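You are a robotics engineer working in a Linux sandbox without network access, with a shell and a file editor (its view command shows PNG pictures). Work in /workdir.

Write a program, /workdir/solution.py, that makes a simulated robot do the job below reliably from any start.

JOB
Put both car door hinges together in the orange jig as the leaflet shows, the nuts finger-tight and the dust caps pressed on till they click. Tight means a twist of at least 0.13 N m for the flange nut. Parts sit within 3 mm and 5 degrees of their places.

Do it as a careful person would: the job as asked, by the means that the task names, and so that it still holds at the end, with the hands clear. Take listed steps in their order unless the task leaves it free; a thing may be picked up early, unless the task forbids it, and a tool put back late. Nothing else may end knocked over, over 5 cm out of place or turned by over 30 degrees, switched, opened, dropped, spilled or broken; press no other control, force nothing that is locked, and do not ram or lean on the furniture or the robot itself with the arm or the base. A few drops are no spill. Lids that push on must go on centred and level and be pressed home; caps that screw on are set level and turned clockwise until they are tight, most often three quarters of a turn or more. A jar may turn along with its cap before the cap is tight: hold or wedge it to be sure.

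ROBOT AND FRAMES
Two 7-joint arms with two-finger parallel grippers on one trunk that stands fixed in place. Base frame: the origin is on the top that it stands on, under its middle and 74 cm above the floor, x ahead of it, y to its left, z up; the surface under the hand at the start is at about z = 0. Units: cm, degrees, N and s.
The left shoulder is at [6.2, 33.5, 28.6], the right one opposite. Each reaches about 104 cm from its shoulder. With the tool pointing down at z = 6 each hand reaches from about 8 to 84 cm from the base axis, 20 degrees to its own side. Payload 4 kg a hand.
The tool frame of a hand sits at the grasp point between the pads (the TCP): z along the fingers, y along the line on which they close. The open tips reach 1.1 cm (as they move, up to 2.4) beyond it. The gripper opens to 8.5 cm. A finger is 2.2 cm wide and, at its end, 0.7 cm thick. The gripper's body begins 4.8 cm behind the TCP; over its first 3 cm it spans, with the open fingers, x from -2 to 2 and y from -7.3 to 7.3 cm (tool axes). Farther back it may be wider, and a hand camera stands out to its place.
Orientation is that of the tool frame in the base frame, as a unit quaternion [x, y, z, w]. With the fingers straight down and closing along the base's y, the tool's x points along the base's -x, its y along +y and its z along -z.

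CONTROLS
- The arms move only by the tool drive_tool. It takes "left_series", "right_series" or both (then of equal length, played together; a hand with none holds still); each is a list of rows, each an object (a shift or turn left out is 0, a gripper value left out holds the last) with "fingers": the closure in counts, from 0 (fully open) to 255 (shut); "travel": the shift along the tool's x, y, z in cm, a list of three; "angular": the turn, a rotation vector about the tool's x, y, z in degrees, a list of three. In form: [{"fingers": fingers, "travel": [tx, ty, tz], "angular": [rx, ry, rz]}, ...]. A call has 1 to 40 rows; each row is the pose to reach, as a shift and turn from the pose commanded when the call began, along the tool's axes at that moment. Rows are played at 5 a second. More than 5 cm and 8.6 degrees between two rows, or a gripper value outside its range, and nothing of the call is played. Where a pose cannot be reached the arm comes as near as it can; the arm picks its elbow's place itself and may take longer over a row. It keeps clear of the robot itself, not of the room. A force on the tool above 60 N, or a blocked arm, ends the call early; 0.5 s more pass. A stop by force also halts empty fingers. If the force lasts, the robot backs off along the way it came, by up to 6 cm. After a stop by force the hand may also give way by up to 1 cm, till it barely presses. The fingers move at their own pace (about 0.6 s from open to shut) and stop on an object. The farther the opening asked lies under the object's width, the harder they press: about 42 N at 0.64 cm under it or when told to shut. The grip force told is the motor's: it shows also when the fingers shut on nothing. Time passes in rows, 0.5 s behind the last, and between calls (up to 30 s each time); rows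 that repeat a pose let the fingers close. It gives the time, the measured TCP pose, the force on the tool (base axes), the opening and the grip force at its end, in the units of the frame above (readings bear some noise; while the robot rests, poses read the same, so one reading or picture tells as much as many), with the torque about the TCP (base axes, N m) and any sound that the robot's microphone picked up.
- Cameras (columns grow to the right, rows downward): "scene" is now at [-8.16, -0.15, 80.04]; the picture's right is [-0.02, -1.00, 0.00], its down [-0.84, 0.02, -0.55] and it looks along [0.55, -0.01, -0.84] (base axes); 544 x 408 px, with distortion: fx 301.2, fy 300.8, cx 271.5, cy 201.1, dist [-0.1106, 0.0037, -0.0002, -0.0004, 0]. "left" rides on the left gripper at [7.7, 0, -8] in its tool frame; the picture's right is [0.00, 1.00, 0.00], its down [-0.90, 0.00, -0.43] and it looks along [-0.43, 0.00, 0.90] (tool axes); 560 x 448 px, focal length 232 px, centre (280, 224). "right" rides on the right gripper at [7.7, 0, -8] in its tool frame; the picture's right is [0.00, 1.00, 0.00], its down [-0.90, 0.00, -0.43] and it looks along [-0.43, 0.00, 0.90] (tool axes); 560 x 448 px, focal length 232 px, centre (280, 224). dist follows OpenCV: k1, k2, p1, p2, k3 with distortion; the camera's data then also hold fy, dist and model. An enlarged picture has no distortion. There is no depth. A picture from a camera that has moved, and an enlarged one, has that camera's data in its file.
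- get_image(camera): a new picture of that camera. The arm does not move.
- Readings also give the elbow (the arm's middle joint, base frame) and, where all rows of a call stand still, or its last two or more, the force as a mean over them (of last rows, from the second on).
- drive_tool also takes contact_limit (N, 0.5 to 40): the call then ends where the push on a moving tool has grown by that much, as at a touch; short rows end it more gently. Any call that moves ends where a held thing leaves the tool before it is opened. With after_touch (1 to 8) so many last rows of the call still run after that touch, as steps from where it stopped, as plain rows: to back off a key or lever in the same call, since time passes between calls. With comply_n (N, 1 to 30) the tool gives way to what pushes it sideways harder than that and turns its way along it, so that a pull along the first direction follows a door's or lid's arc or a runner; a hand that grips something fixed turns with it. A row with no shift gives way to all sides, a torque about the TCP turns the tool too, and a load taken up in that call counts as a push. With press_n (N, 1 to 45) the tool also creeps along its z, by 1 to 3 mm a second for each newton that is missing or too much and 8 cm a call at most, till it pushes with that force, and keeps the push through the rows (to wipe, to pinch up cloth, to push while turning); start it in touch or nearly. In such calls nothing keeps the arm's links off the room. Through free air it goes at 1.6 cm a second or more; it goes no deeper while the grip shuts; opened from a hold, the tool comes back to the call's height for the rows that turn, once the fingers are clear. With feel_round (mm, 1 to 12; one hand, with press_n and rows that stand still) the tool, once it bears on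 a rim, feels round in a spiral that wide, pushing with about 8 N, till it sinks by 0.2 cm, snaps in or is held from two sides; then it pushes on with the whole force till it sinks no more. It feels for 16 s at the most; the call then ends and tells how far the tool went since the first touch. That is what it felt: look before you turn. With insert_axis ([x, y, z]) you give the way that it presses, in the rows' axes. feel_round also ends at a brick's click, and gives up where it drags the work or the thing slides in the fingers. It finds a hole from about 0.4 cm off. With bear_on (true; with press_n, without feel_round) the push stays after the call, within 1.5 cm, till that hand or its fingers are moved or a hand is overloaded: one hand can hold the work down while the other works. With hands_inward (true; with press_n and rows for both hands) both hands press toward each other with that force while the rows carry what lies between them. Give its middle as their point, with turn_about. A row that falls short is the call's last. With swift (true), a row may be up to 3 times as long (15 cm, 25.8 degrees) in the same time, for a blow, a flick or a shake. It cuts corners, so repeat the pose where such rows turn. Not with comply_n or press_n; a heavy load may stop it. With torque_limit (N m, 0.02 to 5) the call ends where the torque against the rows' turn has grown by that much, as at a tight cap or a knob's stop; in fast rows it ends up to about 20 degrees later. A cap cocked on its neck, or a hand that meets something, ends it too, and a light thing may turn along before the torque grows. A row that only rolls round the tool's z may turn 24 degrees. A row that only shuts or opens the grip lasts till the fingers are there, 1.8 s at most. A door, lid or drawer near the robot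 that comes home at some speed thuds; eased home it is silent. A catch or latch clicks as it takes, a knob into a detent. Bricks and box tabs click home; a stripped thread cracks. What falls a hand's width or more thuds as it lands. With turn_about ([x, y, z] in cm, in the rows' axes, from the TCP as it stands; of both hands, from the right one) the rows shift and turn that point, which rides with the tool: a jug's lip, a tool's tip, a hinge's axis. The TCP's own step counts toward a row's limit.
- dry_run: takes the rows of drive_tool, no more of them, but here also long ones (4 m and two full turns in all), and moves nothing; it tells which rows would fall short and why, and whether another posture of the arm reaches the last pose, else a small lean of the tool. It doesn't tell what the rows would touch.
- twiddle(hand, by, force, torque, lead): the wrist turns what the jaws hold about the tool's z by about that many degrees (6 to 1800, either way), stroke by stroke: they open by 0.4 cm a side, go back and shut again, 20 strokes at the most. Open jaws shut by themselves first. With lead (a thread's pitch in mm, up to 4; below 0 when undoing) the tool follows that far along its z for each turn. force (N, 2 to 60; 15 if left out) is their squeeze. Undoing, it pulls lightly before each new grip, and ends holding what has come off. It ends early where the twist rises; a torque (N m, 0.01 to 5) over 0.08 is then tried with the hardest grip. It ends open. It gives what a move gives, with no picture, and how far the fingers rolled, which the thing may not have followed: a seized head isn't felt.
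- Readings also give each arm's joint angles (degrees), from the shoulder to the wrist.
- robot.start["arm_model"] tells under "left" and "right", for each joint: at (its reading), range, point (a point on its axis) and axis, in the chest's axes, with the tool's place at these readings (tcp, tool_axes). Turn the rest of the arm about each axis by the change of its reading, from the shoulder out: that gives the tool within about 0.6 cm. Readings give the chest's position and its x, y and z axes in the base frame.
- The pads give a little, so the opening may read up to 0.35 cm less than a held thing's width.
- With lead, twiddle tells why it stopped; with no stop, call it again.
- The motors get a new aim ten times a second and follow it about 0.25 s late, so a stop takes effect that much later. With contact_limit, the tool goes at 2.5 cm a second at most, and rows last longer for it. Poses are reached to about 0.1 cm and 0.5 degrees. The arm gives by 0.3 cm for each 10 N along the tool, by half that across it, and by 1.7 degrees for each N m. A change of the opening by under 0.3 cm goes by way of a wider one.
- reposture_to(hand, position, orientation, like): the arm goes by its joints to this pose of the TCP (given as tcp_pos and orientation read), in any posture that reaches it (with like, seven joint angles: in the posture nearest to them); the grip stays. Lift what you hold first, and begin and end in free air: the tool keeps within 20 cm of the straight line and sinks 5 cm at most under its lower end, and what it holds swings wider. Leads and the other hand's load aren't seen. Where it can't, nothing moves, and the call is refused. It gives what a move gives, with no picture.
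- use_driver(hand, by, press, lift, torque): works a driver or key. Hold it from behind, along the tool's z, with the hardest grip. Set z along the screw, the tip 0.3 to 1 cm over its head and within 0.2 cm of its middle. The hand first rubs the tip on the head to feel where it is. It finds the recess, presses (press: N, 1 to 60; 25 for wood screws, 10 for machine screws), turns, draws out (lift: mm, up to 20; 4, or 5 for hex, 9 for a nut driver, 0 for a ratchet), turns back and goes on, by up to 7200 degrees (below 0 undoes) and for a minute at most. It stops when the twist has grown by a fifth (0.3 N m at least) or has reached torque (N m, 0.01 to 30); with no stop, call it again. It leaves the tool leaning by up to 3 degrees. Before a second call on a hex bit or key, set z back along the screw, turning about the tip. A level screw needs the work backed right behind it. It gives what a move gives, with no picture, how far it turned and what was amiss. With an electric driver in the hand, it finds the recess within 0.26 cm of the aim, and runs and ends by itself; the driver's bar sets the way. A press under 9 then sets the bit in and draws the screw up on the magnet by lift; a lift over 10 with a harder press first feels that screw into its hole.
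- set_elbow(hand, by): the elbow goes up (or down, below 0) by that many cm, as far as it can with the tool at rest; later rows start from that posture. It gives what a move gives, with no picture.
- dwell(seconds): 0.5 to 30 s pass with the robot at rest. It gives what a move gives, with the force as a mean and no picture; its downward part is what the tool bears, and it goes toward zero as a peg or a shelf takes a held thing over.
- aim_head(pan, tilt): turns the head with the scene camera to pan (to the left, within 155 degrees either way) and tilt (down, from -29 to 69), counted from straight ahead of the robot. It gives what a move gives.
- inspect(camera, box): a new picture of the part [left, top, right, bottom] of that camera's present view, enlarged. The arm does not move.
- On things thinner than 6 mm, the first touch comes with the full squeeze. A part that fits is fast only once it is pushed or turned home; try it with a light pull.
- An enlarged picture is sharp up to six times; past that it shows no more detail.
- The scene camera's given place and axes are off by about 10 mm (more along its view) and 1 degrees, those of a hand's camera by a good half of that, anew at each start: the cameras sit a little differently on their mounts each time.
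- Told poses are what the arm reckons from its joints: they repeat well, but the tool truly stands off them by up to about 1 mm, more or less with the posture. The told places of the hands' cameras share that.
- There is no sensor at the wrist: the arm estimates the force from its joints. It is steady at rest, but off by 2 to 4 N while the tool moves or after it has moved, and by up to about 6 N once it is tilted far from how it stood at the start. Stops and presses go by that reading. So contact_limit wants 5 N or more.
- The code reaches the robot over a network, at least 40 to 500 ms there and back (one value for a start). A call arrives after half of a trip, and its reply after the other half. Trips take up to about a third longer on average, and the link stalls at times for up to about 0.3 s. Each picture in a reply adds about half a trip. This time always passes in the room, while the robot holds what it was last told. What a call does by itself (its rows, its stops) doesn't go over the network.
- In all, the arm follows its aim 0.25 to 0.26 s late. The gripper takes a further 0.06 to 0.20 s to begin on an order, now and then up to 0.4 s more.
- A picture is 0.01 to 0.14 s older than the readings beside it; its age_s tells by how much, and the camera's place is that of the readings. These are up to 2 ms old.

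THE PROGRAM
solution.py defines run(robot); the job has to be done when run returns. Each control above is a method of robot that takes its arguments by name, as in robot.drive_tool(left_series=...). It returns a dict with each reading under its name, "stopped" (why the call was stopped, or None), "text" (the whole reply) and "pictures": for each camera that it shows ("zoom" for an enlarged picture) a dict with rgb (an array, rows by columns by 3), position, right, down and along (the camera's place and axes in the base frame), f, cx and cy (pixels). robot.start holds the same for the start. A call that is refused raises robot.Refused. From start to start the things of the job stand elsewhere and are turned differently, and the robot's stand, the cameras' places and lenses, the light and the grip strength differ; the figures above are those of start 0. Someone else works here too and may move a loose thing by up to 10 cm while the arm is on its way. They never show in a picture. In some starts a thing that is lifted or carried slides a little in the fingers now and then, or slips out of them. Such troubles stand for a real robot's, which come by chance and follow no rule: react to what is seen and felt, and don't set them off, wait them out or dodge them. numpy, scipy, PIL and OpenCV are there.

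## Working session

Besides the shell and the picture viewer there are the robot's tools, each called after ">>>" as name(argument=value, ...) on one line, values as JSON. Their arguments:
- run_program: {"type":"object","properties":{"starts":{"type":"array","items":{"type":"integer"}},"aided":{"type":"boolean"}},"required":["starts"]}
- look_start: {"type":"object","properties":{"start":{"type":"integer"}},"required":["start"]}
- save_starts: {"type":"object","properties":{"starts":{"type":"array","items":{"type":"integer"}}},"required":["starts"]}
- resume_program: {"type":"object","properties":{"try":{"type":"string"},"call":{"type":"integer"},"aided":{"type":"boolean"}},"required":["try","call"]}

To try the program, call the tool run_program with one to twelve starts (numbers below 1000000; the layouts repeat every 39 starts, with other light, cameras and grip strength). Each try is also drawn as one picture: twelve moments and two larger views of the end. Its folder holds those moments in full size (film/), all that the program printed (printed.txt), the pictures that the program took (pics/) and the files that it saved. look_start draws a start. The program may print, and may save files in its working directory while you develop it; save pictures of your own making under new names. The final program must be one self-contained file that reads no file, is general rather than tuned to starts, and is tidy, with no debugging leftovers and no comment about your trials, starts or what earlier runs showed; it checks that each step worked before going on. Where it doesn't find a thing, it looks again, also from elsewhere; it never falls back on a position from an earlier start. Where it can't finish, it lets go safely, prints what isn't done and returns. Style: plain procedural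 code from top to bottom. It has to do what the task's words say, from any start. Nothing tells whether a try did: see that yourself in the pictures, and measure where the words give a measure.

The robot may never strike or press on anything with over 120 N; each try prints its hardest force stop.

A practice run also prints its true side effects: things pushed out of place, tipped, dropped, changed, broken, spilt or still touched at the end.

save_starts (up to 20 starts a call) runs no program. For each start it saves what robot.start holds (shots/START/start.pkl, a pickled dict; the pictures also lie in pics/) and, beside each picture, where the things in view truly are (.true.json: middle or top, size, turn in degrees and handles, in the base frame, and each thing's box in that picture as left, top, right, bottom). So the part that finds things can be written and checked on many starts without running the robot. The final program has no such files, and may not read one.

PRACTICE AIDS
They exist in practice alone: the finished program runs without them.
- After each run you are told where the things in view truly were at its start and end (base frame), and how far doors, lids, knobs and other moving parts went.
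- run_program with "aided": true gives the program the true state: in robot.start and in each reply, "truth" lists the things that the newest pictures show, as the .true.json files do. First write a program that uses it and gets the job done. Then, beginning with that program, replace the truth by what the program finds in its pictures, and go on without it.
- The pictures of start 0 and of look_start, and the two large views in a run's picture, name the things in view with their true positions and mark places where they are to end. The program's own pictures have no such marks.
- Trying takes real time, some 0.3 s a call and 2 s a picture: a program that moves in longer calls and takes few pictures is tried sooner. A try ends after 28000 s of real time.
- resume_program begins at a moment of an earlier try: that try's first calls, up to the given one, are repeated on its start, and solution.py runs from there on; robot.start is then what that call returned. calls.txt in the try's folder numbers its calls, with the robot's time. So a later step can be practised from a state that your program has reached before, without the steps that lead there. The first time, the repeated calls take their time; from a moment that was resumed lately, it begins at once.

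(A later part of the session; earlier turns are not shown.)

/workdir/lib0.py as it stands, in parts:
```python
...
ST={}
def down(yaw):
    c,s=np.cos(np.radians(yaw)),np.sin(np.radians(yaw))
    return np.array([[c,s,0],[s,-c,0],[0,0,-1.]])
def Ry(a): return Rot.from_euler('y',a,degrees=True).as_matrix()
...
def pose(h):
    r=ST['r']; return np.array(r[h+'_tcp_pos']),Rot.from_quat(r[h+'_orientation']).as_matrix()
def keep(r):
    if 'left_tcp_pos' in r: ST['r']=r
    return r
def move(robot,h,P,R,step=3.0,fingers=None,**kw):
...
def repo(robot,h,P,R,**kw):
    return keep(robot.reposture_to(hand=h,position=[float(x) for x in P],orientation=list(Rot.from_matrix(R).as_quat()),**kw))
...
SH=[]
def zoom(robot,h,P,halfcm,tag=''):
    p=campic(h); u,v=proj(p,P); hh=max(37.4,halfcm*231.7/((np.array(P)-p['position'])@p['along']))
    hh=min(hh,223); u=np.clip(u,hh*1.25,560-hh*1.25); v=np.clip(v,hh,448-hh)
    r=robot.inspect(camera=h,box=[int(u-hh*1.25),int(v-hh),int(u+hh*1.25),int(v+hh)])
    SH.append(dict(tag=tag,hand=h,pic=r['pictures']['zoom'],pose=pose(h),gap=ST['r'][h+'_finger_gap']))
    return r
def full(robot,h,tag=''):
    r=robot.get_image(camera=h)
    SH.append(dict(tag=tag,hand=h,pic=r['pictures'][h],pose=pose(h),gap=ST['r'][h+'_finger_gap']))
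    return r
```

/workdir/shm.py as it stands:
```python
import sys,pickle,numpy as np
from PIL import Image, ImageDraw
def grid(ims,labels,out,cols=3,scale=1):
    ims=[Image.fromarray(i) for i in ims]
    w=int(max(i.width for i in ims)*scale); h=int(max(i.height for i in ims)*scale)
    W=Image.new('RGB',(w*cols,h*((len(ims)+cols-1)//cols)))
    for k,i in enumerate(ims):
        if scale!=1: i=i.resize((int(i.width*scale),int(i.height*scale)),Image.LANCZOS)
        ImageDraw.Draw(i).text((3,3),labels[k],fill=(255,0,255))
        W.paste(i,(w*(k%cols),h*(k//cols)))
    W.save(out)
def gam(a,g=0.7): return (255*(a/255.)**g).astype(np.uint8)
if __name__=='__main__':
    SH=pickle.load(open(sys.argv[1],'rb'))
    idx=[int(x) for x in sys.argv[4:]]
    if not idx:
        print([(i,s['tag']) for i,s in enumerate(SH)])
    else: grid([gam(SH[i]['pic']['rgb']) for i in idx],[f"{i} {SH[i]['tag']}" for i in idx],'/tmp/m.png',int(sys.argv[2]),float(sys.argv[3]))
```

```bash
cd /workdir; cat lib0.py > solution.py; cat >> solution.py <<'EOF'
def view(robot,h,T,yaw,tilt,at,shots,tag):
    R=down(yaw)@Ry(tilt)
    P=np.array(T,float)-R@np.array(at,float)
    p0,R0=pose(h)
    if np.linalg.norm(Rot.from_matrix(R0.T@R).as_rotvec(degrees=True))>40 or np.linalg.norm(P-p0)>12:
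        move(robot,h,[p0[0],p0[1],max(p0[2],20)],R0)
        try: repo(robot,h,[P[0],P[1],max(P[2],20)],R)
        except robot.Refused as e:
            print('refused',tag,yaw,tilt,e); return
    r=move(robot,h,P,R)
    r=keep(robot.dwell(seconds=1))
    print(tag,yaw,tilt,np.round(P,1),r[h+'_tcp_pos'],r['stopped'])
    for k,(Q,half) in enumerate(shots): zoom(robot,h,Q,half,f'{tag}_{yaw}_{tilt}_{k}')
def run(robot):
    keep(robot.start)
    r=repo(robot,'left',[35,50,35],down(180))
    h='right'
    J=[28.5,-0.5,2]
    B=[33,-18.5,2.2]; D=[23.4,-19.2,2]; N=[19.2,.5,.5]; C=[37.2,-34.9,.8]; U=[22.9,-33.7,2]; L=[24.6,-38.9,2]
    view(robot,h,[25.5,9,3],180,-35,[-2,0,9],[([25.5,9,3],3),([30,5,3],5)],'fork')
    view(robot,h,[31,-5,3],90,-35,[-2,0,10],[([31,-5,3],3),([25.5,-9,3],3)],'slot')
    view(robot,h,B,67,-35,[-2,0,8],[(B,4)],'body')
    view(robot,h,B,157,-35,[-2,0,8],[(B,4)],'body')
    view(robot,h,D,139,-35,[-2,0,8],[(D,4)],'door')
    view(robot,h,D,229,-35,[-2,0,8],[(D,4)],'door')
    view(robot,h,C,250,-35,[-2,0,7],[(C,2)],'cap')
    view(robot,h,[23.7,-36.3,2],198,-35,[-2,0,7],[(U,2),(L,2),([26.3,-35.5,1],7)],'bush')
    view(robot,h,N,90,-35,[-2,0,9],[(N,2)],'nut')
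    view(robot,h,N,270,-35,[-2,0,9],[(N,2)],'nut')
    move(robot,h,pose(h)[0]+[0,0,15],pose(h)[1])
    # look at the left fingers
    repo(robot,h,[30,-20,30],down(180))
    repo(robot,'left',[32,8,20],down(270))
    R=down(90)@Ry(70)
    T=np.array([32,8,20.])
    repo(robot,h,T-R@np.array([3,0,13]),R)
    for yaw in (270,180):
        move(robot,'left',T,down(yaw))
        for g in (0,120,190,245):
            keep(robot.drive_tool(left_series=[dict(fingers=g)]))
            if yaw==270 and g!=190: continue
            zoom(robot,h,T+[0,0,3],9 if g<150 else 7,f'fing_{yaw}_{g}'); SH[-1]['other']=pose('left'),ST['r']['left_finger_gap']
            if g==190:
                zoom(robot,h,T+[0,0,-0.5],3,f'fing_{yaw}_{g}'); SH[-1]['other']=pose('left'),ST['r']['left_finger_gap']
                full(robot,h,'full'); SH[-1]['other']=pose('left'),ST['r']['left_finger_gap']
    pickle.dump(SH,open('sh.pkl','wb'))
EOF
```

```text
(no output)
```

>>> run_program(starts=[7], aided=true)

```text
start 7: the program ran to its end; ended at 104 s after 68 calls; force stops 0; side effects: none; picture: runs/008_start7/film.png
truly, at the start (base frame, cm): body leaf middle [33.0, -18.5, 2.2], turned -113.0 degrees; blue dotted door leaf middle [41.2, 6.0, 2.0], turned -151.0 degrees; flanged bush middle [36.4, 35.6, 2.0], turned 102.0 degrees; flanged bush middle [37.5, 30.3, 2.0], turned 102.0 degrees; body leaf middle [8.4, -19.1, 2.2], turned -109.0 degrees; yellow dotted door leaf middle [23.4, -19.2, 2.0], turned -131.0 degrees; flanged bush middle [22.9, -33.7, 2.0], turned 108.0 degrees; flanged bush middle [24.6, -38.9, 2.0], turned 108.0 degrees; flange nut middle [21.8, 44.2, 0.5], turned -146.0 degrees; dust cap middle [37.5, 18.1, 0.8], turned -128.0 degrees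; flange nut middle [19.2, 0.5, 0.5], turned 7.0 degrees; dust cap middle [37.2, -34.9, 0.8], turned -127.0 degrees; leaflet middle [60.7, 2.0, 13.3], turned -94.0 degrees; peg board middle [39.6, 33.5, 1.1], turned -78.0 degrees; peg board middle [26.3, -35.5, 1.1], turned -72.0 degrees
truly, at the end (base frame, cm): body leaf middle [33.0, -18.5, 2.2], turned -113.0 degrees; blue dotted door leaf middle [41.2, 6.0, 2.0], turned -151.0 degrees; flanged bush middle [36.4, 35.6, 2.0], turned 102.0 degrees; flanged bush middle [37.5, 30.3, 2.0], turned 102.0 degrees; body leaf middle [8.4, -19.1, 2.2], turned -109.0 degrees; yellow dotted door leaf middle [23.4, -19.2, 2.0], turned -131.0 degrees; flanged bush middle [22.9, -33.7, 2.0], turned 108.0 degrees; flanged bush middle [24.6, -38.9, 2.0], turned 108.0 degrees; flange nut middle [21.8, 44.2, 0.5], turned -146.0 degrees; dust cap middle [37.5, 18.1, 0.8], turned -128.0 degrees; flange nut middle [19.2, 0.5, 0.5], turned 7.0 degrees; dust cap middle [37.2, -34.9, 0.8], turned -127.0 degrees; leaflet middle [60.7, 2.0, 13.3], turned -94.0 degrees; peg board middle [39.6, 33.5, 1.1], turned -78.0 degrees; peg board middle [26.3, -35.5, 1.1], turned -72.0 degrees
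fork 180 -35 [18.7  9.   9.2] [18.69, 9.03, 9.19] None
slot 90 -35 [31.   2.4 10. ] [31.02, 2.36, 10.02] None
body 67 -35 [ 35.4 -12.8   7.6] [35.43, -12.75, 7.58] None
body 157 -35 [ 27.3 -16.1   7.6] [27.34, -16.06, 7.59] None
door 139 -35 [ 18.7 -15.1   7.4] [18.71, -15.12, 7.44] None
refused door 229 -35 it found no way there; nothing moved
cap 250 -35 [ 35.3 -40.2   5.4] [35.29, -40.22, 5.37] None
refused bush 198 -35 it found no way there; nothing moved
nut 90 -35 [19.2  7.3  6.7] [19.17, 7.3, 6.76] None
nut 270 -35 [19.2 -6.3  6.7] [19.43, -6.2, 19.91] None
```

```bash
cd /workdir; python3 shm.py runs/008_start7/sh.pkl 3 1; python3 shm.py runs/008_start7/sh.pkl 4 0.85 0 2 4 5 6 7 8 10 11 13 15 16
```

```text
[(0, 'fork_180_-35_0'), (1, 'fork_180_-35_1'), (2, 'slot_90_-35_0'), (3, 'slot_90_-35_1'), (4, 'body_67_-35_0'), (5, 'body_157_-35_0'), (6, 'door_139_-35_0'), (7, 'cap_250_-35_0'), (8, 'nut_90_-35_0'), (9, 'nut_270_-35_0'), (10, 'fing_270_190'), (11, 'fing_270_190'), (12, 'full'), (13, 'fing_180_0'), (14, 'fing_180_120'), (15, 'fing_180_190'), (16, 'fing_180_190'), (17, 'full'), (18, 'fing_180_245')]
```

View /tmp/m.png

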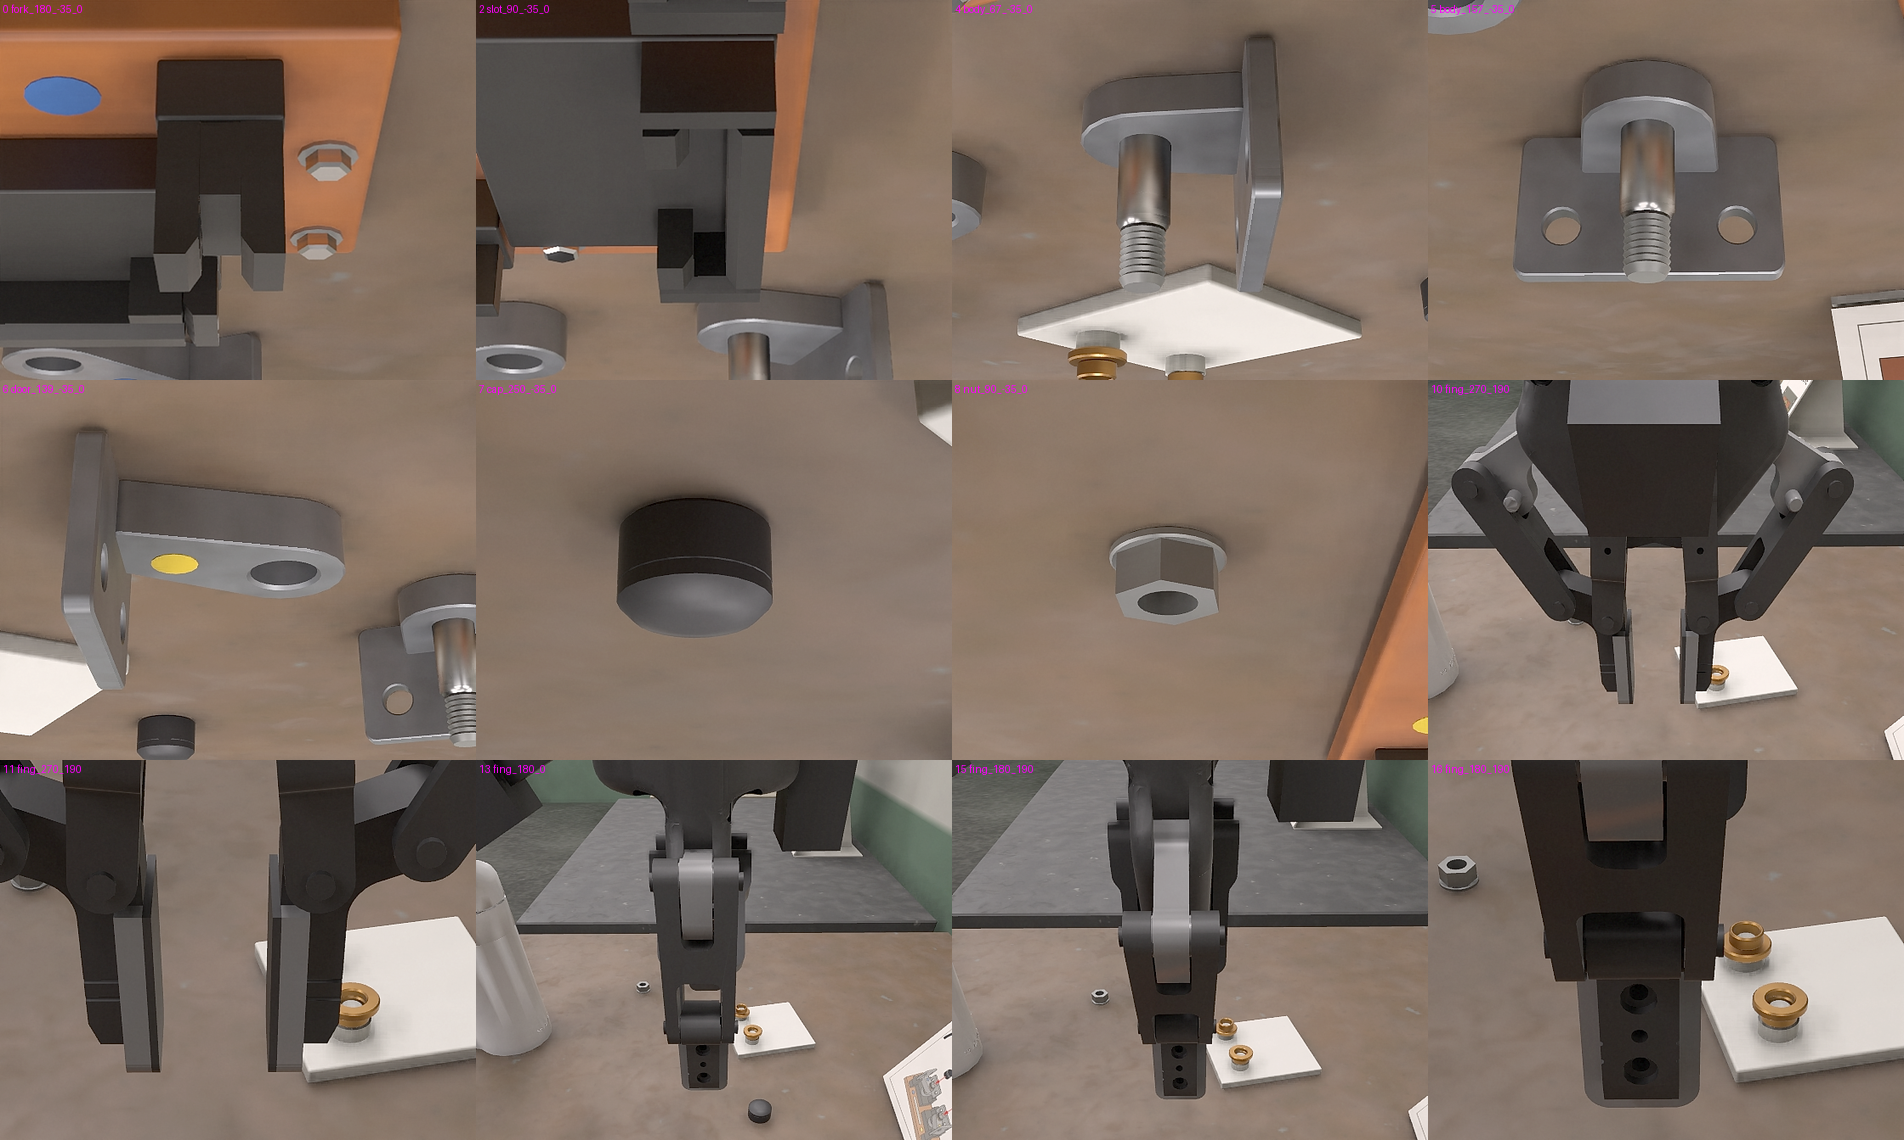

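```bash
mkdir -p /workdir/src; cd /workdir; cat > src/a_base.py <<'EOF'
import cv2
import numpy as np
from scipy import ndimage
from scipy.spatial import ConvexHull
from scipy.spatial.transform import Rotation


# ---------------------------------------------------------------- poses (4 x 4 matrices; cm and degrees)

def shift(x=0.0, y=0.0, z=0.0):
    pose = np.eye(4)
    pose[:3, 3] = x, y, z
    return pose


def turn(x=0.0, y=0.0, z=0.0):
    pose = np.eye(4)
    pose[:3, :3] = cv2.Rodrigues(np.radians([float(x), float(y), float(z)]))[0]
    return pose


def nudge(six):
    return shift(*six[:3]) @ turn(*six[3:])


def inv(pose):
    back = np.eye(4)
    back[:3, :3] = pose[:3, :3].T
    back[:3, 3] = -pose[:3, :3].T @ pose[:3, 3]
    return back


def carry(pose, points):
    return np.asarray(points, float) @ pose[:3, :3].T + pose[:3, 3]


def rotvec(pose):
    return Rotation.from_matrix(pose[:3, :3]).as_rotvec(degrees=True)


def heading(pose):
    return np.degrees(np.arctan2(pose[1, 0], pose[0, 0]))


def lean(pose):
    return np.degrees(np.arccos(np.clip(pose[2, 2], -1, 1)))


def wrap(angle, period=360.0):
    return (angle + period / 2) % period - period / 2


def norm(vector):
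    return np.linalg.norm(vector, axis=-1)


# ---------------------------------------------------------------- shapes: convex solids and lines on them

def solid(points):
    """A convex solid as its face planes and its edges (two ends and the two face normals)."""
    points = np.asarray(points, float)
    hull = ConvexHull(points)
    edges = []
    for i, others in enumerate(hull.neighbors):
        for j in others[others > i]:
            if hull.equations[i, :3] @ hull.equations[j, :3] < 0.9999:
                a, b = np.intersect1d(hull.simplices[i], hull.simplices[j])
                edges.append([points[a], points[b], hull.equations[i, :3], hull.equations[j, :3]])
    return np.unique(hull.equations.round(4), axis=0), np.array(edges)


def line_loop(points, normal):
    """A closed line on a surface that faces along normal: a marking or the rim of a hole."""
    points = np.asarray(points, float)
    return None, np.array([[a, b, normal, normal] for a, b in zip(points, np.roll(points, -1, axis=0))], float)


def circle(radius, x=0.0, y=0.0, sides=24):
    angles = np.arange(sides) * 2 * np.pi / sides
    return [(x + radius * np.cos(a), y + radius * np.sin(a)) for a in angles]


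def ring(radius, z, x=0.0, y=0.0, up=1):
    return line_loop([(u, v, z) for u, v in circle(radius, x, y)], (0, 0, up))


def prism(outline, z0, z1):
    return solid([(x, y, z) for x, y in outline for z in (z0, z1)])


def box(x0, x1, y0, y1, z0, z1):
    return prism([(x0, y0), (x1, y0), (x1, y1), (x0, y1)], z0, z1)


def lathe(*profile, x=0.0, y=0.0):
    return solid([(u, v, z) for radius, z in profile for u, v in circle(radius, x, y)])


def shape(pieces, step=0.15):
    """Joins pieces into a shape with points sampled along all of its edges."""
    rows = []
    for planes, edges in pieces:
        for a, b, n1, n2 in edges:
            count = max(1, int(round(norm(b - a) / step)))
            crisp = planes is None or n1 @ n2 < 0.8
            rows += [[*(a + (b - a) * (k + 0.5) / count), *((b - a) / norm(b - a)), *n1, *n2, crisp] for k in range(count)]
    rows = np.array(rows)
    return dict(points=rows[:, :3], along=rows[:, 3:6], n1=rows[:, 6:9], n2=rows[:, 9:12], crisp=rows[:, 12] > 0,
                solids=[planes for planes, _ in pieces if planes is not None])


def hidden(form, points, eye, swell=-0.02):
    """Tells which of the points the shape hides from the eye, all in the shape's frame."""
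    blocked = np.zeros(len(points), bool)
    for planes in form['solids']:
        depth = swell - points @ planes[:, :3].T - planes[:, 3]
        rate = (eye - points) @ planes[:, :3].T
        at = depth / np.where(np.abs(rate) < 1e-9, 1e-9, rate)
        enter = np.where(rate <= -1e-9, at, 0).max(1)
        leave = np.where(rate > -1e-9, at, 1).min(1)
        blocked |= np.maximum(enter, 0) < np.minimum(leave, 1)
    return blocked
EOF
cat > src/c_vision.py <<'EOF'


# ---------------------------------------------------------------- fitting shapes to the edges in pictures

def pixels(view, local):
    """Picture coordinates of points given in the camera's frame."""
    return view['centre'] + view['f'] * local[..., :2] / np.maximum(local[..., 2:], 0.1)


def project(view, points):
    return pixels(view, carry(inv(view['pose']), points))


def rays(view, uv):
    flat = (np.asarray(uv, float) - view['centre']) / view['f']
    return np.concatenate([flat, np.ones_like(flat[..., :1])], -1) @ view['pose'][:3, :3].T


def on_level(view, uv, z):
    ray = rays(view, uv)
    return view['pose'][:3, 3] + ray * (z - view['pose'][2, 3]) / np.minimum(ray[..., 2:], -1e-3)


def sample(image, uv):
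    uv = np.asarray(uv, np.float32).reshape(len(uv), -1, 2)
    return cv2.remap(image, uv[..., 0], uv[..., 1], cv2.INTER_LINEAR, borderMode=cv2.BORDER_REPLICATE)


def within(view, uv, margin=3):
    rows, cols = view['rgb'].shape[:2]
    return ((uv >= margin) & (uv <= np.array([cols, rows]) - 1 - margin)).all(-1)


def outline(view, form, pose, others=()):
    """The edge points of a shape that the view shows, with their normals in the picture."""
    local = inv(view['pose']) @ pose
    eye = inv(local)[:3, 3]
    front1 = ((eye - form['points']) * form['n1']).sum(1) > 0
    front2 = ((eye - form['points']) * form['n2']).sum(1) > 0
    keep = np.flatnonzero((front1 != front2) | (front1 & form['crisp']))
    keep = keep[within(view, pixels(view, carry(local, form['points'][keep])))]
    keep = keep[~hidden(form, form['points'][keep], eye)]
    for other, place, swell in [*others, *view['covers']]:
        keep = keep[~hidden(other, carry(inv(place) @ pose, form['points'][keep]),
                            carry(inv(place), view['pose'][:3, 3]), swell)]
    points = form['points'][keep]
    along = pixels(view, carry(local, points + 0.01 * form['along'][keep])) - pixels(view, carry(local, points))
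    along /= norm(along)[:, None] + 1e-9
    return points, along[:, ::-1] * [1, -1]


def edge_strength(view, uv, normals, steps):
    """How sharply the colour changes along each normal at the given steps, relative to the brightness."""
    spots = uv[:, None] + normals[:, None] * steps[:, None]
    across = normals[:, None, ::-1] * [1, -1]
    change, level = 0, 0
    for side in (-1.5, 0, 1.5):
        ahead = sample(view['smooth'], spots + side * across + 0.75 * normals[:, None])
        behind = sample(view['smooth'], spots + side * across - 0.75 * normals[:, None])
        change, level = change + ahead - behind, level + ahead + behind
    return norm(change) / (norm(level) / 2 + 150)


def nearest_edges(view, uv, normals, reach):
    """For each point the distance along its normal to the likeliest edge, and that edge's weight."""
    steps = np.arange(-int(2 * reach) - 2, int(2 * reach) + 3, dtype=float)
    strength = edge_strength(view, uv, normals, steps)
    low, mid, high = strength[:, :-2], strength[:, 1:-1], strength[:, 2:]
    merit = np.where((mid >= low) & (mid > high), mid ** 2 / (mid ** 2 + 0.08 ** 2), 0)
    pick = np.arange(len(uv)), (merit * np.exp(-0.5 * (steps[1:-1] / reach) ** 2)).argmax(1)
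    fine = 0.5 * (low[pick] - high[pick]) / np.minimum(low[pick] - 2 * mid[pick] + high[pick], -1e-9)
    return steps[1:-1][pick[1]] + np.clip(fine, -0.5, 0.5), merit[pick]


def settle(scene, spread, reaches):
    """Finds the numbers for which the shapes of scene(numbers) lie on the edges in their views.

    scene gives a list of (view, shape, pose, things that may hide it); spread is how far each number
    may be off at the outset, and reaches are the search distances (cm) of the rounds."""
    spread = np.asarray(spread, float)
    numbers = np.zeros(len(spread))

    def across(items, marks):
        return np.concatenate([(project(view, carry(pose, points)) * normals).sum(1)
                               for (view, _, pose, _), (points, normals) in zip(items, marks)])

    for reach in reaches:
        items = scene(numbers)
        marks = [outline(*item) for item in items]
        found = []
        for (view, _, pose, _), (points, normals) in zip(items, marks):
            if len(points):
                local = carry(inv(view['pose']) @ pose, points)
                width = max(1.2, reach * view['f'] / local[:, 2].mean())
                found.append([*nearest_edges(view, pixels(view, local), normals, width), np.full(len(points), width)])
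        if not found:
            break
        miss, merit, width = np.concatenate(found, axis=1)
        now = across(items, marks)
        slopes = np.array([across(scene(numbers + step), marks) - now for step in np.diag(spread * 0.01)]).T * 100
        change = np.zeros(len(spread))
        for strictness in (1.0, 0.7, 0.5, 0.5):
            weight = merit / (1 + ((miss - slopes @ change) / (strictness * width)) ** 2) ** 2 / (4 * width)
            change = np.linalg.solve((slopes.T * weight) @ slopes + np.eye(len(spread)),
                                     (slopes.T * weight) @ miss - numbers / spread)
        numbers = numbers + change * spread
    return numbers
EOF
cat > dev.py <<'EOF'
import pickle,sys,time
from shm import grid,gam
def load(*names):
    g={}
    src=''.join(open(f'/workdir/src/{n}.py').read() for n in names)
    exec(compile(src,'lib','exec'),g); return g
EOF
cat > fitdims.py <<'EOF'
from dev import *
G=load('a_base','c_vision'); globals().update(G)
CAL=nudge([0.273,-0.246,-1.169,-0.169,0.358,0.591])
def mk(s):
    p=s['pic']; T=np.eye(4); T[:3,:3]=Rotation.from_matrix(np.array([p['right'],p['down'],p['along']]).T).as_matrix(); T[:3,3]=p['position']
    return dict(rgb=p['rgb'],smooth=cv2.GaussianBlur(p['rgb'].astype(np.float32),(0,0),0.8),pose=T@CAL,f=p['f'],centre=np.array([p['cx'],p['cy']])-0.5,covers=[],tag=s['tag'])
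A=[mk(s) for s in pickle.load(open('runs/007_start7/sh.pkl','rb'))]; SB=pickle.load(open('runs/008_start7/sh.pkl','rb')); B=[mk(s) for s in SB]
def draw(view,items,g=0.7):
    im=gam(view['rgb'],g).copy()
    for form,pose in items:
        pts,n=outline(view,form,pose)
        for u,v in project(view,carry(pose,pts)): cv2.circle(im,(int(u*16),int(v*16)),10,(0,255,0),-1,cv2.LINE_AA,4)
    return im
def fitdims(make,dims,pose0,views,step=0.12,reaches=(.15,.1,.06,.04,.03,.02,.02),sd=0.1,free=(1,1,1e-4,1e-4,1e-4,5),jit=0.01):
    # topology is frozen at the starting dimensions
    names=list(dims); d=np.array([dims[k] for k in names],float); pose=pose0.copy(); offs=np.zeros((len(views),3))
    rec=[]; s0=G['solid']
    def build(d,freeze=None):
        calls=[]
        def s(points):
            points=np.asarray(points,float); k=len(calls)
            if freeze is None:
                pl,ed=s0(points); calls.append((pl,ed,[[int(np.argmin(norm(points-e[0]))),int(np.argmin(norm(points-e[1])))] for e in ed])); return pl,ed
            pl,ed,ix=freeze[k]; calls.append(0); ed=ed.copy(); ed[:,:2]=points[np.array(ix)]; return pl,ed
        G['solid']=s; globals()['solid']=s; sys.modules['__main__'].solid=s
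        pcs=make(**dict(zip(names,d))); G['solid']=s0; globals()['solid']=s0; sys.modules['__main__'].solid=s0
        return pcs,calls
    d0=d.copy()
    for reach in reaches:
        pcs,calls=build(d); form=shape(pcs,step)
        cnt=[max(1,int(round(norm(b-a)/step))) for _,ed in pcs for a,b,_,_ in ed]
        def pts(pcs):
            E=[e for _,ed in pcs for e in ed]
            return np.concatenate([e[0]+(e[1]-e[0])*((np.arange(c)+.5)/c)[:,None] for e,c in zip(E,cnt)])
        D=[(pts(build(d+1e-3*np.eye(len(d))[k],calls)[0])-form['points'])/1e-3 for k in range(len(d))]
        from scipy.spatial import cKDTree
        tree=cKDTree(form['points']); Js=[];ms=[];ws=[];wd=[]
        for vi,v in enumerate(views):
            ps=shift(*offs[vi])@pose
            P,n=outline(v,form,ps); ix=tree.query(P)[1]
            uv=project(v,carry(ps,P)); w=max(1.2,reach*v['f']/carry(inv(v['pose'])@ps,P)[:,2].mean())
            m,me=nearest_edges(v,uv,n,w)
            J=[((project(v,carry(ps,P+1e-3*Dk[ix]))-uv)*n).sum(1)/1e-3 for Dk in D]
            J+=[((project(v,carry(ps@nudge(1e-3*np.eye(6)[k]),P))-uv)*n).sum(1)/1e-3 for k in range(6)]
            for vj in range(len(views)):
                J+=[((project(v,carry(ps,P)+1e-3*np.eye(3)[k])-uv)*n).sum(1)/1e-3*(vi==vj) for k in range(3)]
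            Js.append(np.array(J).T); ms.append(m); ws.append(me); wd.append(np.full(len(m),w))
        J=np.concatenate(Js);m=np.concatenate(ms);me=np.concatenate(ws);wd=np.concatenate(wd)
        pr=1/np.r_[np.full(len(d),sd),free,np.full(offs.size,jit)]**2; cur=np.r_[d-d0,np.zeros(6),offs.ravel()]; ch=np.zeros(len(pr))
        for st in (1,.7,.5,.5):
            w=me/(1+((m-J@ch)/(st*wd))**2)**2/(2*wd)
            H=(J.T*w)@J+np.diag(pr); ch=np.linalg.solve(H,(J.T*w)@m-pr*cur)
        d=d+ch[:len(d)]; pose=pose@nudge(ch[len(d):len(d)+6]); offs+=ch[len(d)+6:].reshape(-1,3)
    print({k:round(float(x),3) for k,x in zip(names,d)}); print(' pose',np.round(pose[:3,3],3),round(heading(pose),2),'med miss',np.median(abs(m)).round(2),'offs',np.abs(offs).max().round(3))
    form=shape(build(d)[0],step)
    return form,pose,[draw(v,[(form,shift(*o)@pose)]) for v,o in zip(views,offs)]
def body(w,h,y0,y1,c,r,lw,lh,ps,pz,pt,ptop,pc,hx,hz,hr):
    return [solid([(s*x,y,z) for s in(-1,1) for x,z in((w-c,0),(w,c),(w,h-c),(w-c,h)) for y in(y0,y1)]),
      prism([p for p in circle(r) if p[1]<0.01]+[(-lw,y0),(lw,y0)],0,lh), lathe((ps,lh),(ps,pz)), lathe((pt,pz),(pt,ptop-.12),(pc,ptop))]+[
      line_loop([(s*hx+u,y,hz+v) for u,v in circle(hr)],(0,n,0)) for s in(-1,1) for y,n in((y0,-1),(y1,1))]
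def door(x0,x1,y0,y1,h,c,r,ah,a0,a1,br,dx,dy,dr,h0,h1,hz,hr):
    return [solid([(x,y,z) for x in(x0,x1) for y,z in((y0+c,0),(y0,c),(y0,h-c),(y0+c,h),(y1-c,0),(y1,c),(y1,h-c),(y1-c,h))]),
      prism(circle(r)+[(x0,a0),(x0,a1)],0,ah), ring(br,ah), ring(dr,ah+.02,dx,dy)]+[
      line_loop([(x,y+u,hz+v) for u,v in circle(hr)],(n,0,0)) for y in(h0,h1) for x,n in((x0,-1),(x1,1))]
if __name__=='__main__':
    f,p,ims=fitdims(body,dict(w=3.1,h=3.8,y0=2.1,y1=2.7,c=.15,r=1.45,lw=1.6,lh=1.2,ps=.6,pz=3.2,pt=.48,ptop=4.45,pc=.38,hx=2.1,hz=2.6,hr=.45),shift(32.47,-18.28,0)@turn(z=-113),A[20:24]+B[4:6])
    f,p,ims2=fitdims(door,dict(x0=3.9,x1=4.5,y0=-4.2,y1=.8,h=4,c=.15,r=1.4,ah=1.5,a0=-2.6,a1=-.5,br=.9,dx=2.6,dy=-1,dr=.55,h0=-3.2,h1=-.2,hz=2.8,hr=.4),shift(25.54,-19.1,0)@turn(z=-131),A[24:27]+B[6:7],reaches=(.4,.3,.2,.15,.1,.06,.04,.03,.02,.02),sd=.3)
    ims=[ims[1],ims[4],ims[5]]+ims2
    grid(ims,['']*len(ims),'/tmp/m.png',4,0.85)
EOF
time python3 fitdims.py
```

```text
{'w': 3.158, 'h': 3.636, 'y0': 2.181, 'y1': 2.727, 'c': 0.161, 'r': 1.434, 'lw': 1.671, 'lh': 1.045, 'ps': 0.59, 'pz': 3.198, 'pt': 0.493, 'ptop': 4.428, 'pc': 0.4, 'hx': 2.091, 'hz': 2.445, 'hr': 0.442}
 pose [ 32.453 -18.277  -0.   ] -113.17 med miss 0.67 offs 0.046
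{'x0': 3.762, 'x1': 4.36, 'y0': -4.503, 'y1': 0.752, 'h': 4.041, 'c': 0.054, 'r': 1.446, 'ah': 1.468, 'a0': -2.384, 'a1': -0.255, 'br': 0.896, 'dx': 2.576, 'dy': -0.794, 'dr': 0.549, 'h0': -3.218, 'h1': -0.141, 'hz': 3.579, 'hr': 0.475}
 pose [ 25.574 -19.123   0.   ] -131.2 med miss 0.31 offs 0.037
real	0m4.110s
user	0m5.258s
sys	0m0.476s
```

View /tmp/m.png

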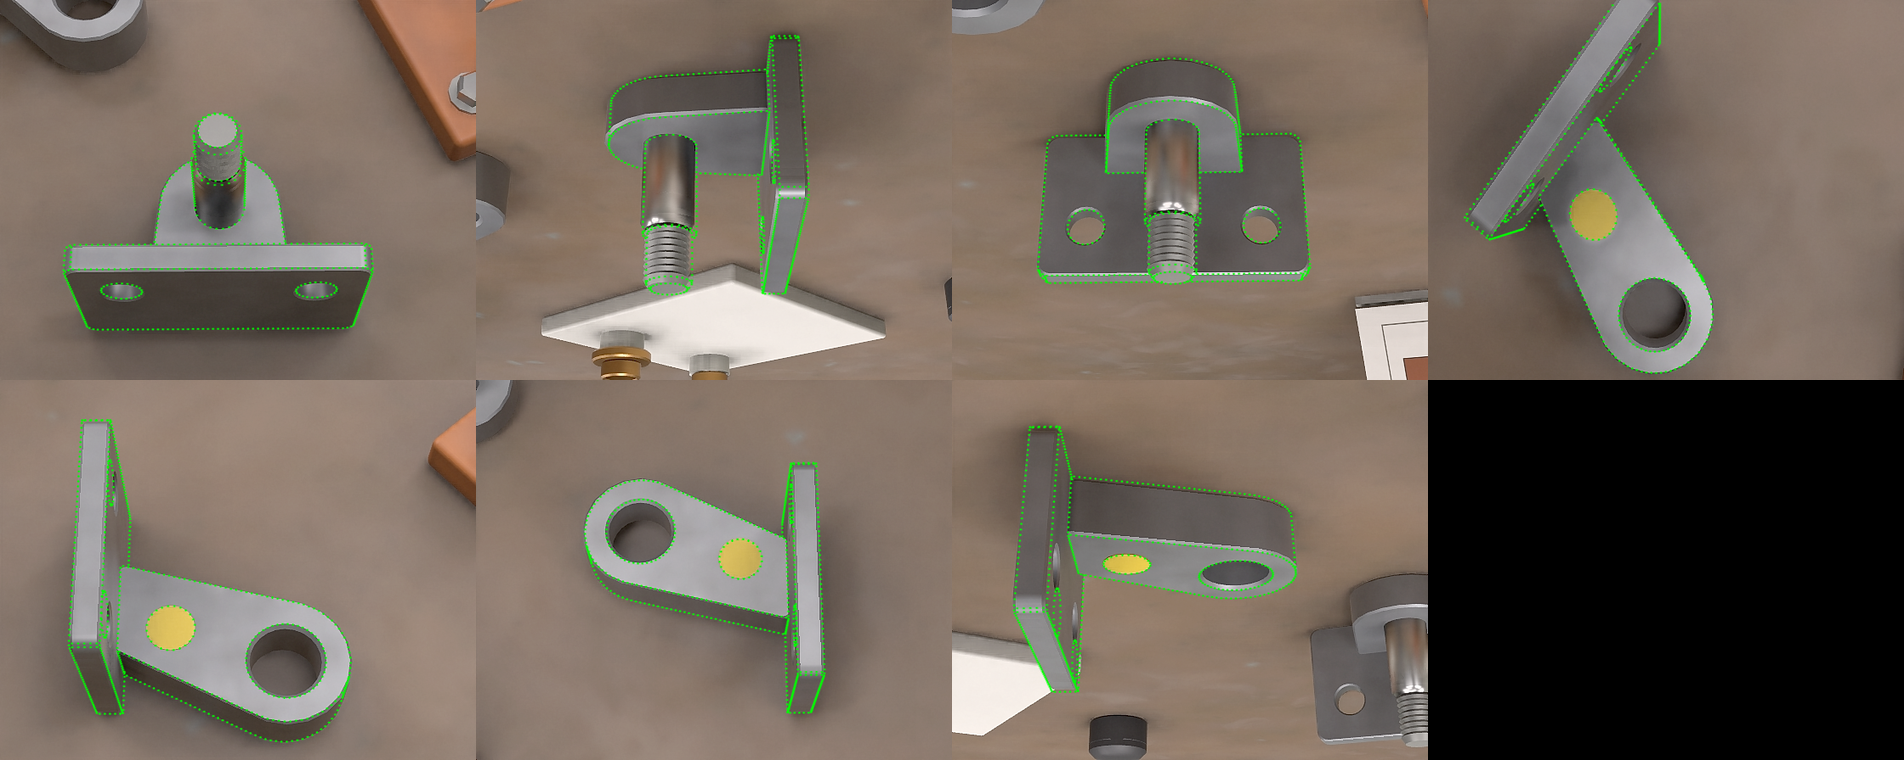

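```bash
cd /workdir; cat > fitdims2.py <<'EOF'
from fitdims import *
import fitdims as F
pd=shift(25.574,-19.123,0)@turn(z=-131.2)
def onplane(v,uv,pose,axis,val):
    o=carry(inv(pose),v['pose'][:3,3]); d=inv(pose)[:3,:3]@rays(v,uv); return np.round(o+d*(val-o[axis])/d[axis],2)
for u,v in ((198,443),(100,577)): print(onplane(A[24],(u/.85,(v-380)/.85),pd,0,3.78))
def jig(px,py0,py1,pz,dx,dr,lx,ly,n0,n1,ny0,ny1,nz,wz,wi0,wi1,wo0,wo1,wy0,wy1,li0,li1,lo0,lo1,ly0,ly1,by0,by1,f0,f1,fy0,fy1,fz,g0,g1,g2,g3,gy0,gy1,gz,s0,s1,sz,bx,b0,b1,br,bz):
    P=[box(-px,px,py0,py1,0,pz),line_loop([(-lx,-ly,pz+.04),(lx,-ly,pz+.04),(lx,ly,pz+.04),(-lx,ly,pz+.04)],(0,0,1))]
    for s in(-1,1):
        P+=[ring(dr,pz+.04,s*dx,0),box(s*n0,s*n1,ny0,ny1,pz,nz),box(s*wi0,s*wi1,wy0,wy1,nz,wz),box(s*wo0,s*wo1,wy0,wy1,nz,wz),
            box(s*li0,s*li1,ly0,ly1,nz,wz),box(s*lo0,s*lo1,ly0,ly1,nz,wz),box(s*li0,s*lo1,by0,by1,nz,wz),
            box(s*f0,s*f1,fy0,fy1,pz,fz),box(s*g0,s*g1,gy0,gy1,fz,gz),box(s*g2,s*g3,gy0,gy1,fz,gz),box(s*s0,s*s1,gy0,fy1,fz,sz),
            lathe((br,pz),(br,bz),x=s*bx,y=b0),lathe((br,pz),(br,bz),x=s*bx,y=b1)]
    return P
pj=shift(25.46,0.005,0)@turn(z=-90.2)
f,p,ims=F.fitdims(jig,dict(px=12.05,py0=-1.95,py1=7.66,pz=1,dx=6.165,dr=.7,lx=4.56,ly=.645,n0=1.03,n1=8.9,ny0=1.62,ny1=6.9,nz=2.2,wz=3.5,wi0=1.04,wi1=1.63,wo0=8.27,wo1=8.87,wy0=4.84,wy1=6.88,li0=1.77,li1=2.87,lo0=7.03,lo1=8.13,ly0=4.84,ly1=5.35,by0=6.4,by1=6.9,f0=7.92,f1=10.2,fy0=-1.2,fy1=1.52,fz=2.2,g0=8.05,g1=8.55,g2=9.55,g3=10.1,gy0=-1.25,gy1=.48,gz=4.5,s0=8.7,s1=9.4,sz=3.5,bx=11.1,b0=2.3,b1=6.6,br=.6,bz=1.1),pj,[A[i] for i in (1,2,3,4,6,7,9,10,12,13,15,16,18,19)]+B[:4],step=.2,reaches=(.12,.1,.06,.04,.03,.02))
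out=[ims[6],ims[8],ims[14],ims[16]]
def nut(fr,fh,hr,h,br): return [lathe((fr,0),(fr,fh)),prism(circle(hr,sides=6),fh,h),ring(br,h)]
f,p,ims=F.fitdims(nut,dict(fr=1.05,fh=.15,hr=.98,h=1,br=.53),shift(19.2,.5,0)@turn(z=7+30),[A[32],B[8],B[9]],step=.08); out+=ims[:2]
def cap(r,h,r2,h2,r3,h3): return [lathe((r,0),(r,h),(r2,h2),(r3,h3))]
f,p,ims=F.fitdims(cap,dict(r=1.25,h=1.35,r2=.8,h2=1.56,r3=.3,h3=1.65),shift(37.2,-34.9,0),[A[27],A[28],B[7]],step=.08); out+=ims[1:]
def peg(x0,x1,y0,y1,h): return [box(x0,x1,y0,y1,0,h)]
f,p,ims=F.fitdims(peg,dict(x0=-5,x1=5,y0=-5.2,y1=5.2,h=.8),shift(26.3,-35.5,0)@turn(z=-72),[A[29],A[30],A[31],B[4]],step=.3,free=(1e-3,1e-3,1e-4,1e-4,1e-4,5)); out+=ims[2:3]
def bushd(fr,z0,z1,sr,z2,r1,r2): return [lathe((fr,z0),(fr,z1)),lathe((sr,z1),(sr,z2)),ring(r1,z2)]
def bushu(fr,z0,z1,sr,z2,r1,r2): return [lathe((fr,z0),(fr,z1)),lathe((sr,z2),(sr,z0)),ring(r1,z1),ring(r2,z1)]
f,p,ims=F.fitdims(bushd,dict(fr=1.2,z0=1.55,z1=1.85,sr=.8,z2=2.55,r1=.68,r2=.6),shift(22.9,-33.7,0),[A[29],B[4]],step=.08); out+=ims[:1]
f,p,ims=F.fitdims(bushu,dict(fr=1.2,z0=2.25,z1=2.55,sr=.8,z2=1.55,r1=.7,r2=.62),shift(24.6,-38.9,0),[A[30]],step=.08); out+=ims[:1]
print(carry(inv(shift(26.3,-35.5,0)@turn(z=-72)),[[22.9,-33.7,0],[24.6,-38.9,0]]))
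def tool(s):
    T=np.eye(4); T[:3,3],T[:3,:3]=s['other'][0]; return T
T=tool(SB[11]); print('gap',SB[11]['other'][1])
for n,(u,v) in dict(tipin=(163,1071),tipout=(126,1071),back=(93,1043),back2=(86,1025),back3=(79,905),pivot=(100,888),link=(431,854)).items():
    print(n,onplane(B[11],(u/.85,(v-760)/.85),T,0,.7))
for n,(u,v) in dict(elbow=(1452,483),knee=(1548,610),camL=(1568,422),camR=(1720,422),camB=(1592,537),body=(1517,410)).items():
    print(n,onplane(B[10],((u-1428)/.85,(v-380)/.85),T,0,{'c':6}.get(n[0],1.)))
T=tool(SB[15])
for n,(u,v) in dict(cam0=(1279,822),cam1=(1353,815),cam2=(1268,797),cam3=(1367,762),el=(1119,930),el2=(1232,930)).items():
    print(n,onplane(B[15],((u-952)/.85,(v-760)/.85),T,1,{'c':-1.5}.get(n[0],-6)))
for n,(u,v) in dict(tip=(1640,1107),c1=(1585,1088),c2=(1700,1088),c3=(1603,1107)).items():
    print(n,onplane(B[16],((u-1428)/.85,(v-760)/.85),T,1,-1.7))
grid(out,['']*len(out),'/tmp/m.png',4,0.85)
EOF
sed -i 's/G\[.solid.\]=s; globals/G["solid"]=s; globals/' fitdims.py; time python3 fitdims2.py
```

```text
[ 3.78 -3.52  2.44]
[ 3.78 -0.23  2.57]
{'px': 12.048, 'py0': -1.93, 'py1': 7.715, 'pz': 1.022, 'dx': 6.157, 'dr': 0.699, 'lx': 4.577, 'ly': 0.652, 'n0': 1.011, 'n1': 8.918, 'ny0': 1.603, 'ny1': 6.925, 'nz': 2.216, 'wz': 3.52, 'wi0': 1.045, 'wi1': 1.558, 'wo0': 8.161, 'wo1': 8.889, 'wy0': 4.83, 'wy1': 6.892, 'li0': 1.782, 'li1': 2.886, 'lo0': 7.053, 'lo1': 8.161, 'ly0': 4.829, 'ly1': 5.338, 'by0': 6.388, 'by1': 6.893, 'f0': 7.977, 'f1': 10.126, 'fy0': -1.268, 'fy1': 1.487, 'fz': 2.21, 'g0': 7.997, 'g1': 8.506, 'g2': 9.585, 'g3': 10.084, 'gy0': -1.197, 'gy1': 0.497, 'gz': 4.603, 's0': 8.708, 's1': 9.388, 'sz': 3.577, 'bx': 11.145, 'b0': 2.384, 'b1': 6.564, 'br': 0.598, 'bz': 1.111}
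 pose [2.546e+01 3.000e-03 0.000e+00] -90.21 med miss 0.33 offs 0.037
{'fr': 1.013, 'fh': 0.168, 'hr': 0.978, 'h': 1.033, 'br': 0.526}
 pose [19.228  0.506  0.   ] 36.78 med miss 0.36 offs 0.024
{'r': 1.245, 'h': 1.307, 'r2': 0.927, 'h2': 1.59, 'r3': 0.3, 'h3': 1.65}
 pose [ 37.27  -34.864   0.   ] 7.65 med miss 0.83 offs 0.016
{'x0': -4.947, 'x1': 4.953, 'y0': -5.07, 'y1': 5.248, 'h': 0.769}
 pose [ 26.3 -35.5   0. ] -71.94 med miss 0.2 offs 0.003
{'fr': 1.165, 'z0': 1.513, 'z1': 1.799, 'sr': 0.712, 'z2': 2.535, 'r1': 0.706, 'r2': 0.6}
 pose [ 22.974 -33.73   -0.   ] -0.88 med miss 0.83 offs 0.003
{'fr': 1.198, 'z0': 2.362, 'z1': 2.437, 'sr': 0.8, 'z2': 1.55, 'r1': 0.686, 'r2': 0.615}
 pose [ 24.675 -38.877  -0.   ] 1.57 med miss 0.3 offs 0.0
[[-2.76255951 -2.67736157  0.        ]
 [ 2.70826326 -2.66745386  0.        ]]
gap 2.12
tipin [0.7  1.01 2.35]
tipout [0.7  1.75 2.35]
back [0.7  2.34 1.64]
back2 [0.7  2.44 1.21]
back3 [ 0.7   2.33 -1.42]
pivot [ 0.7   1.93 -1.75]
link [ 0.7  -3.78 -2.38]
elbow [ 1.    6.43 -7.03]
knee [ 1.    4.08 -2.54]
camL [ 6.    1.73 -9.77]
camR [ 6.   -1.54 -9.77]
camB [ 6.    1.46 -7.32]
body [ 1.    3.94 -9.  ]
cam0 [-3.15 -1.5  -8.35]
cam1 [-5.29 -1.5  -8.51]
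cam2 [-2.76 -1.5  -8.98]
cam3 [-5.4  -1.5  -9.78]
el [ 1.29 -6.   -7.17]
el2 [-1.54 -6.   -7.14]
tip [ 0.03 -1.7   2.34]
c1 [ 1.07 -1.7   1.84]
c2 [-1.12 -1.7   1.87]
c3 [ 0.75 -1.7   2.33]
real	0m8.846s
user	0m9.469s
sys	0m0.443s
```

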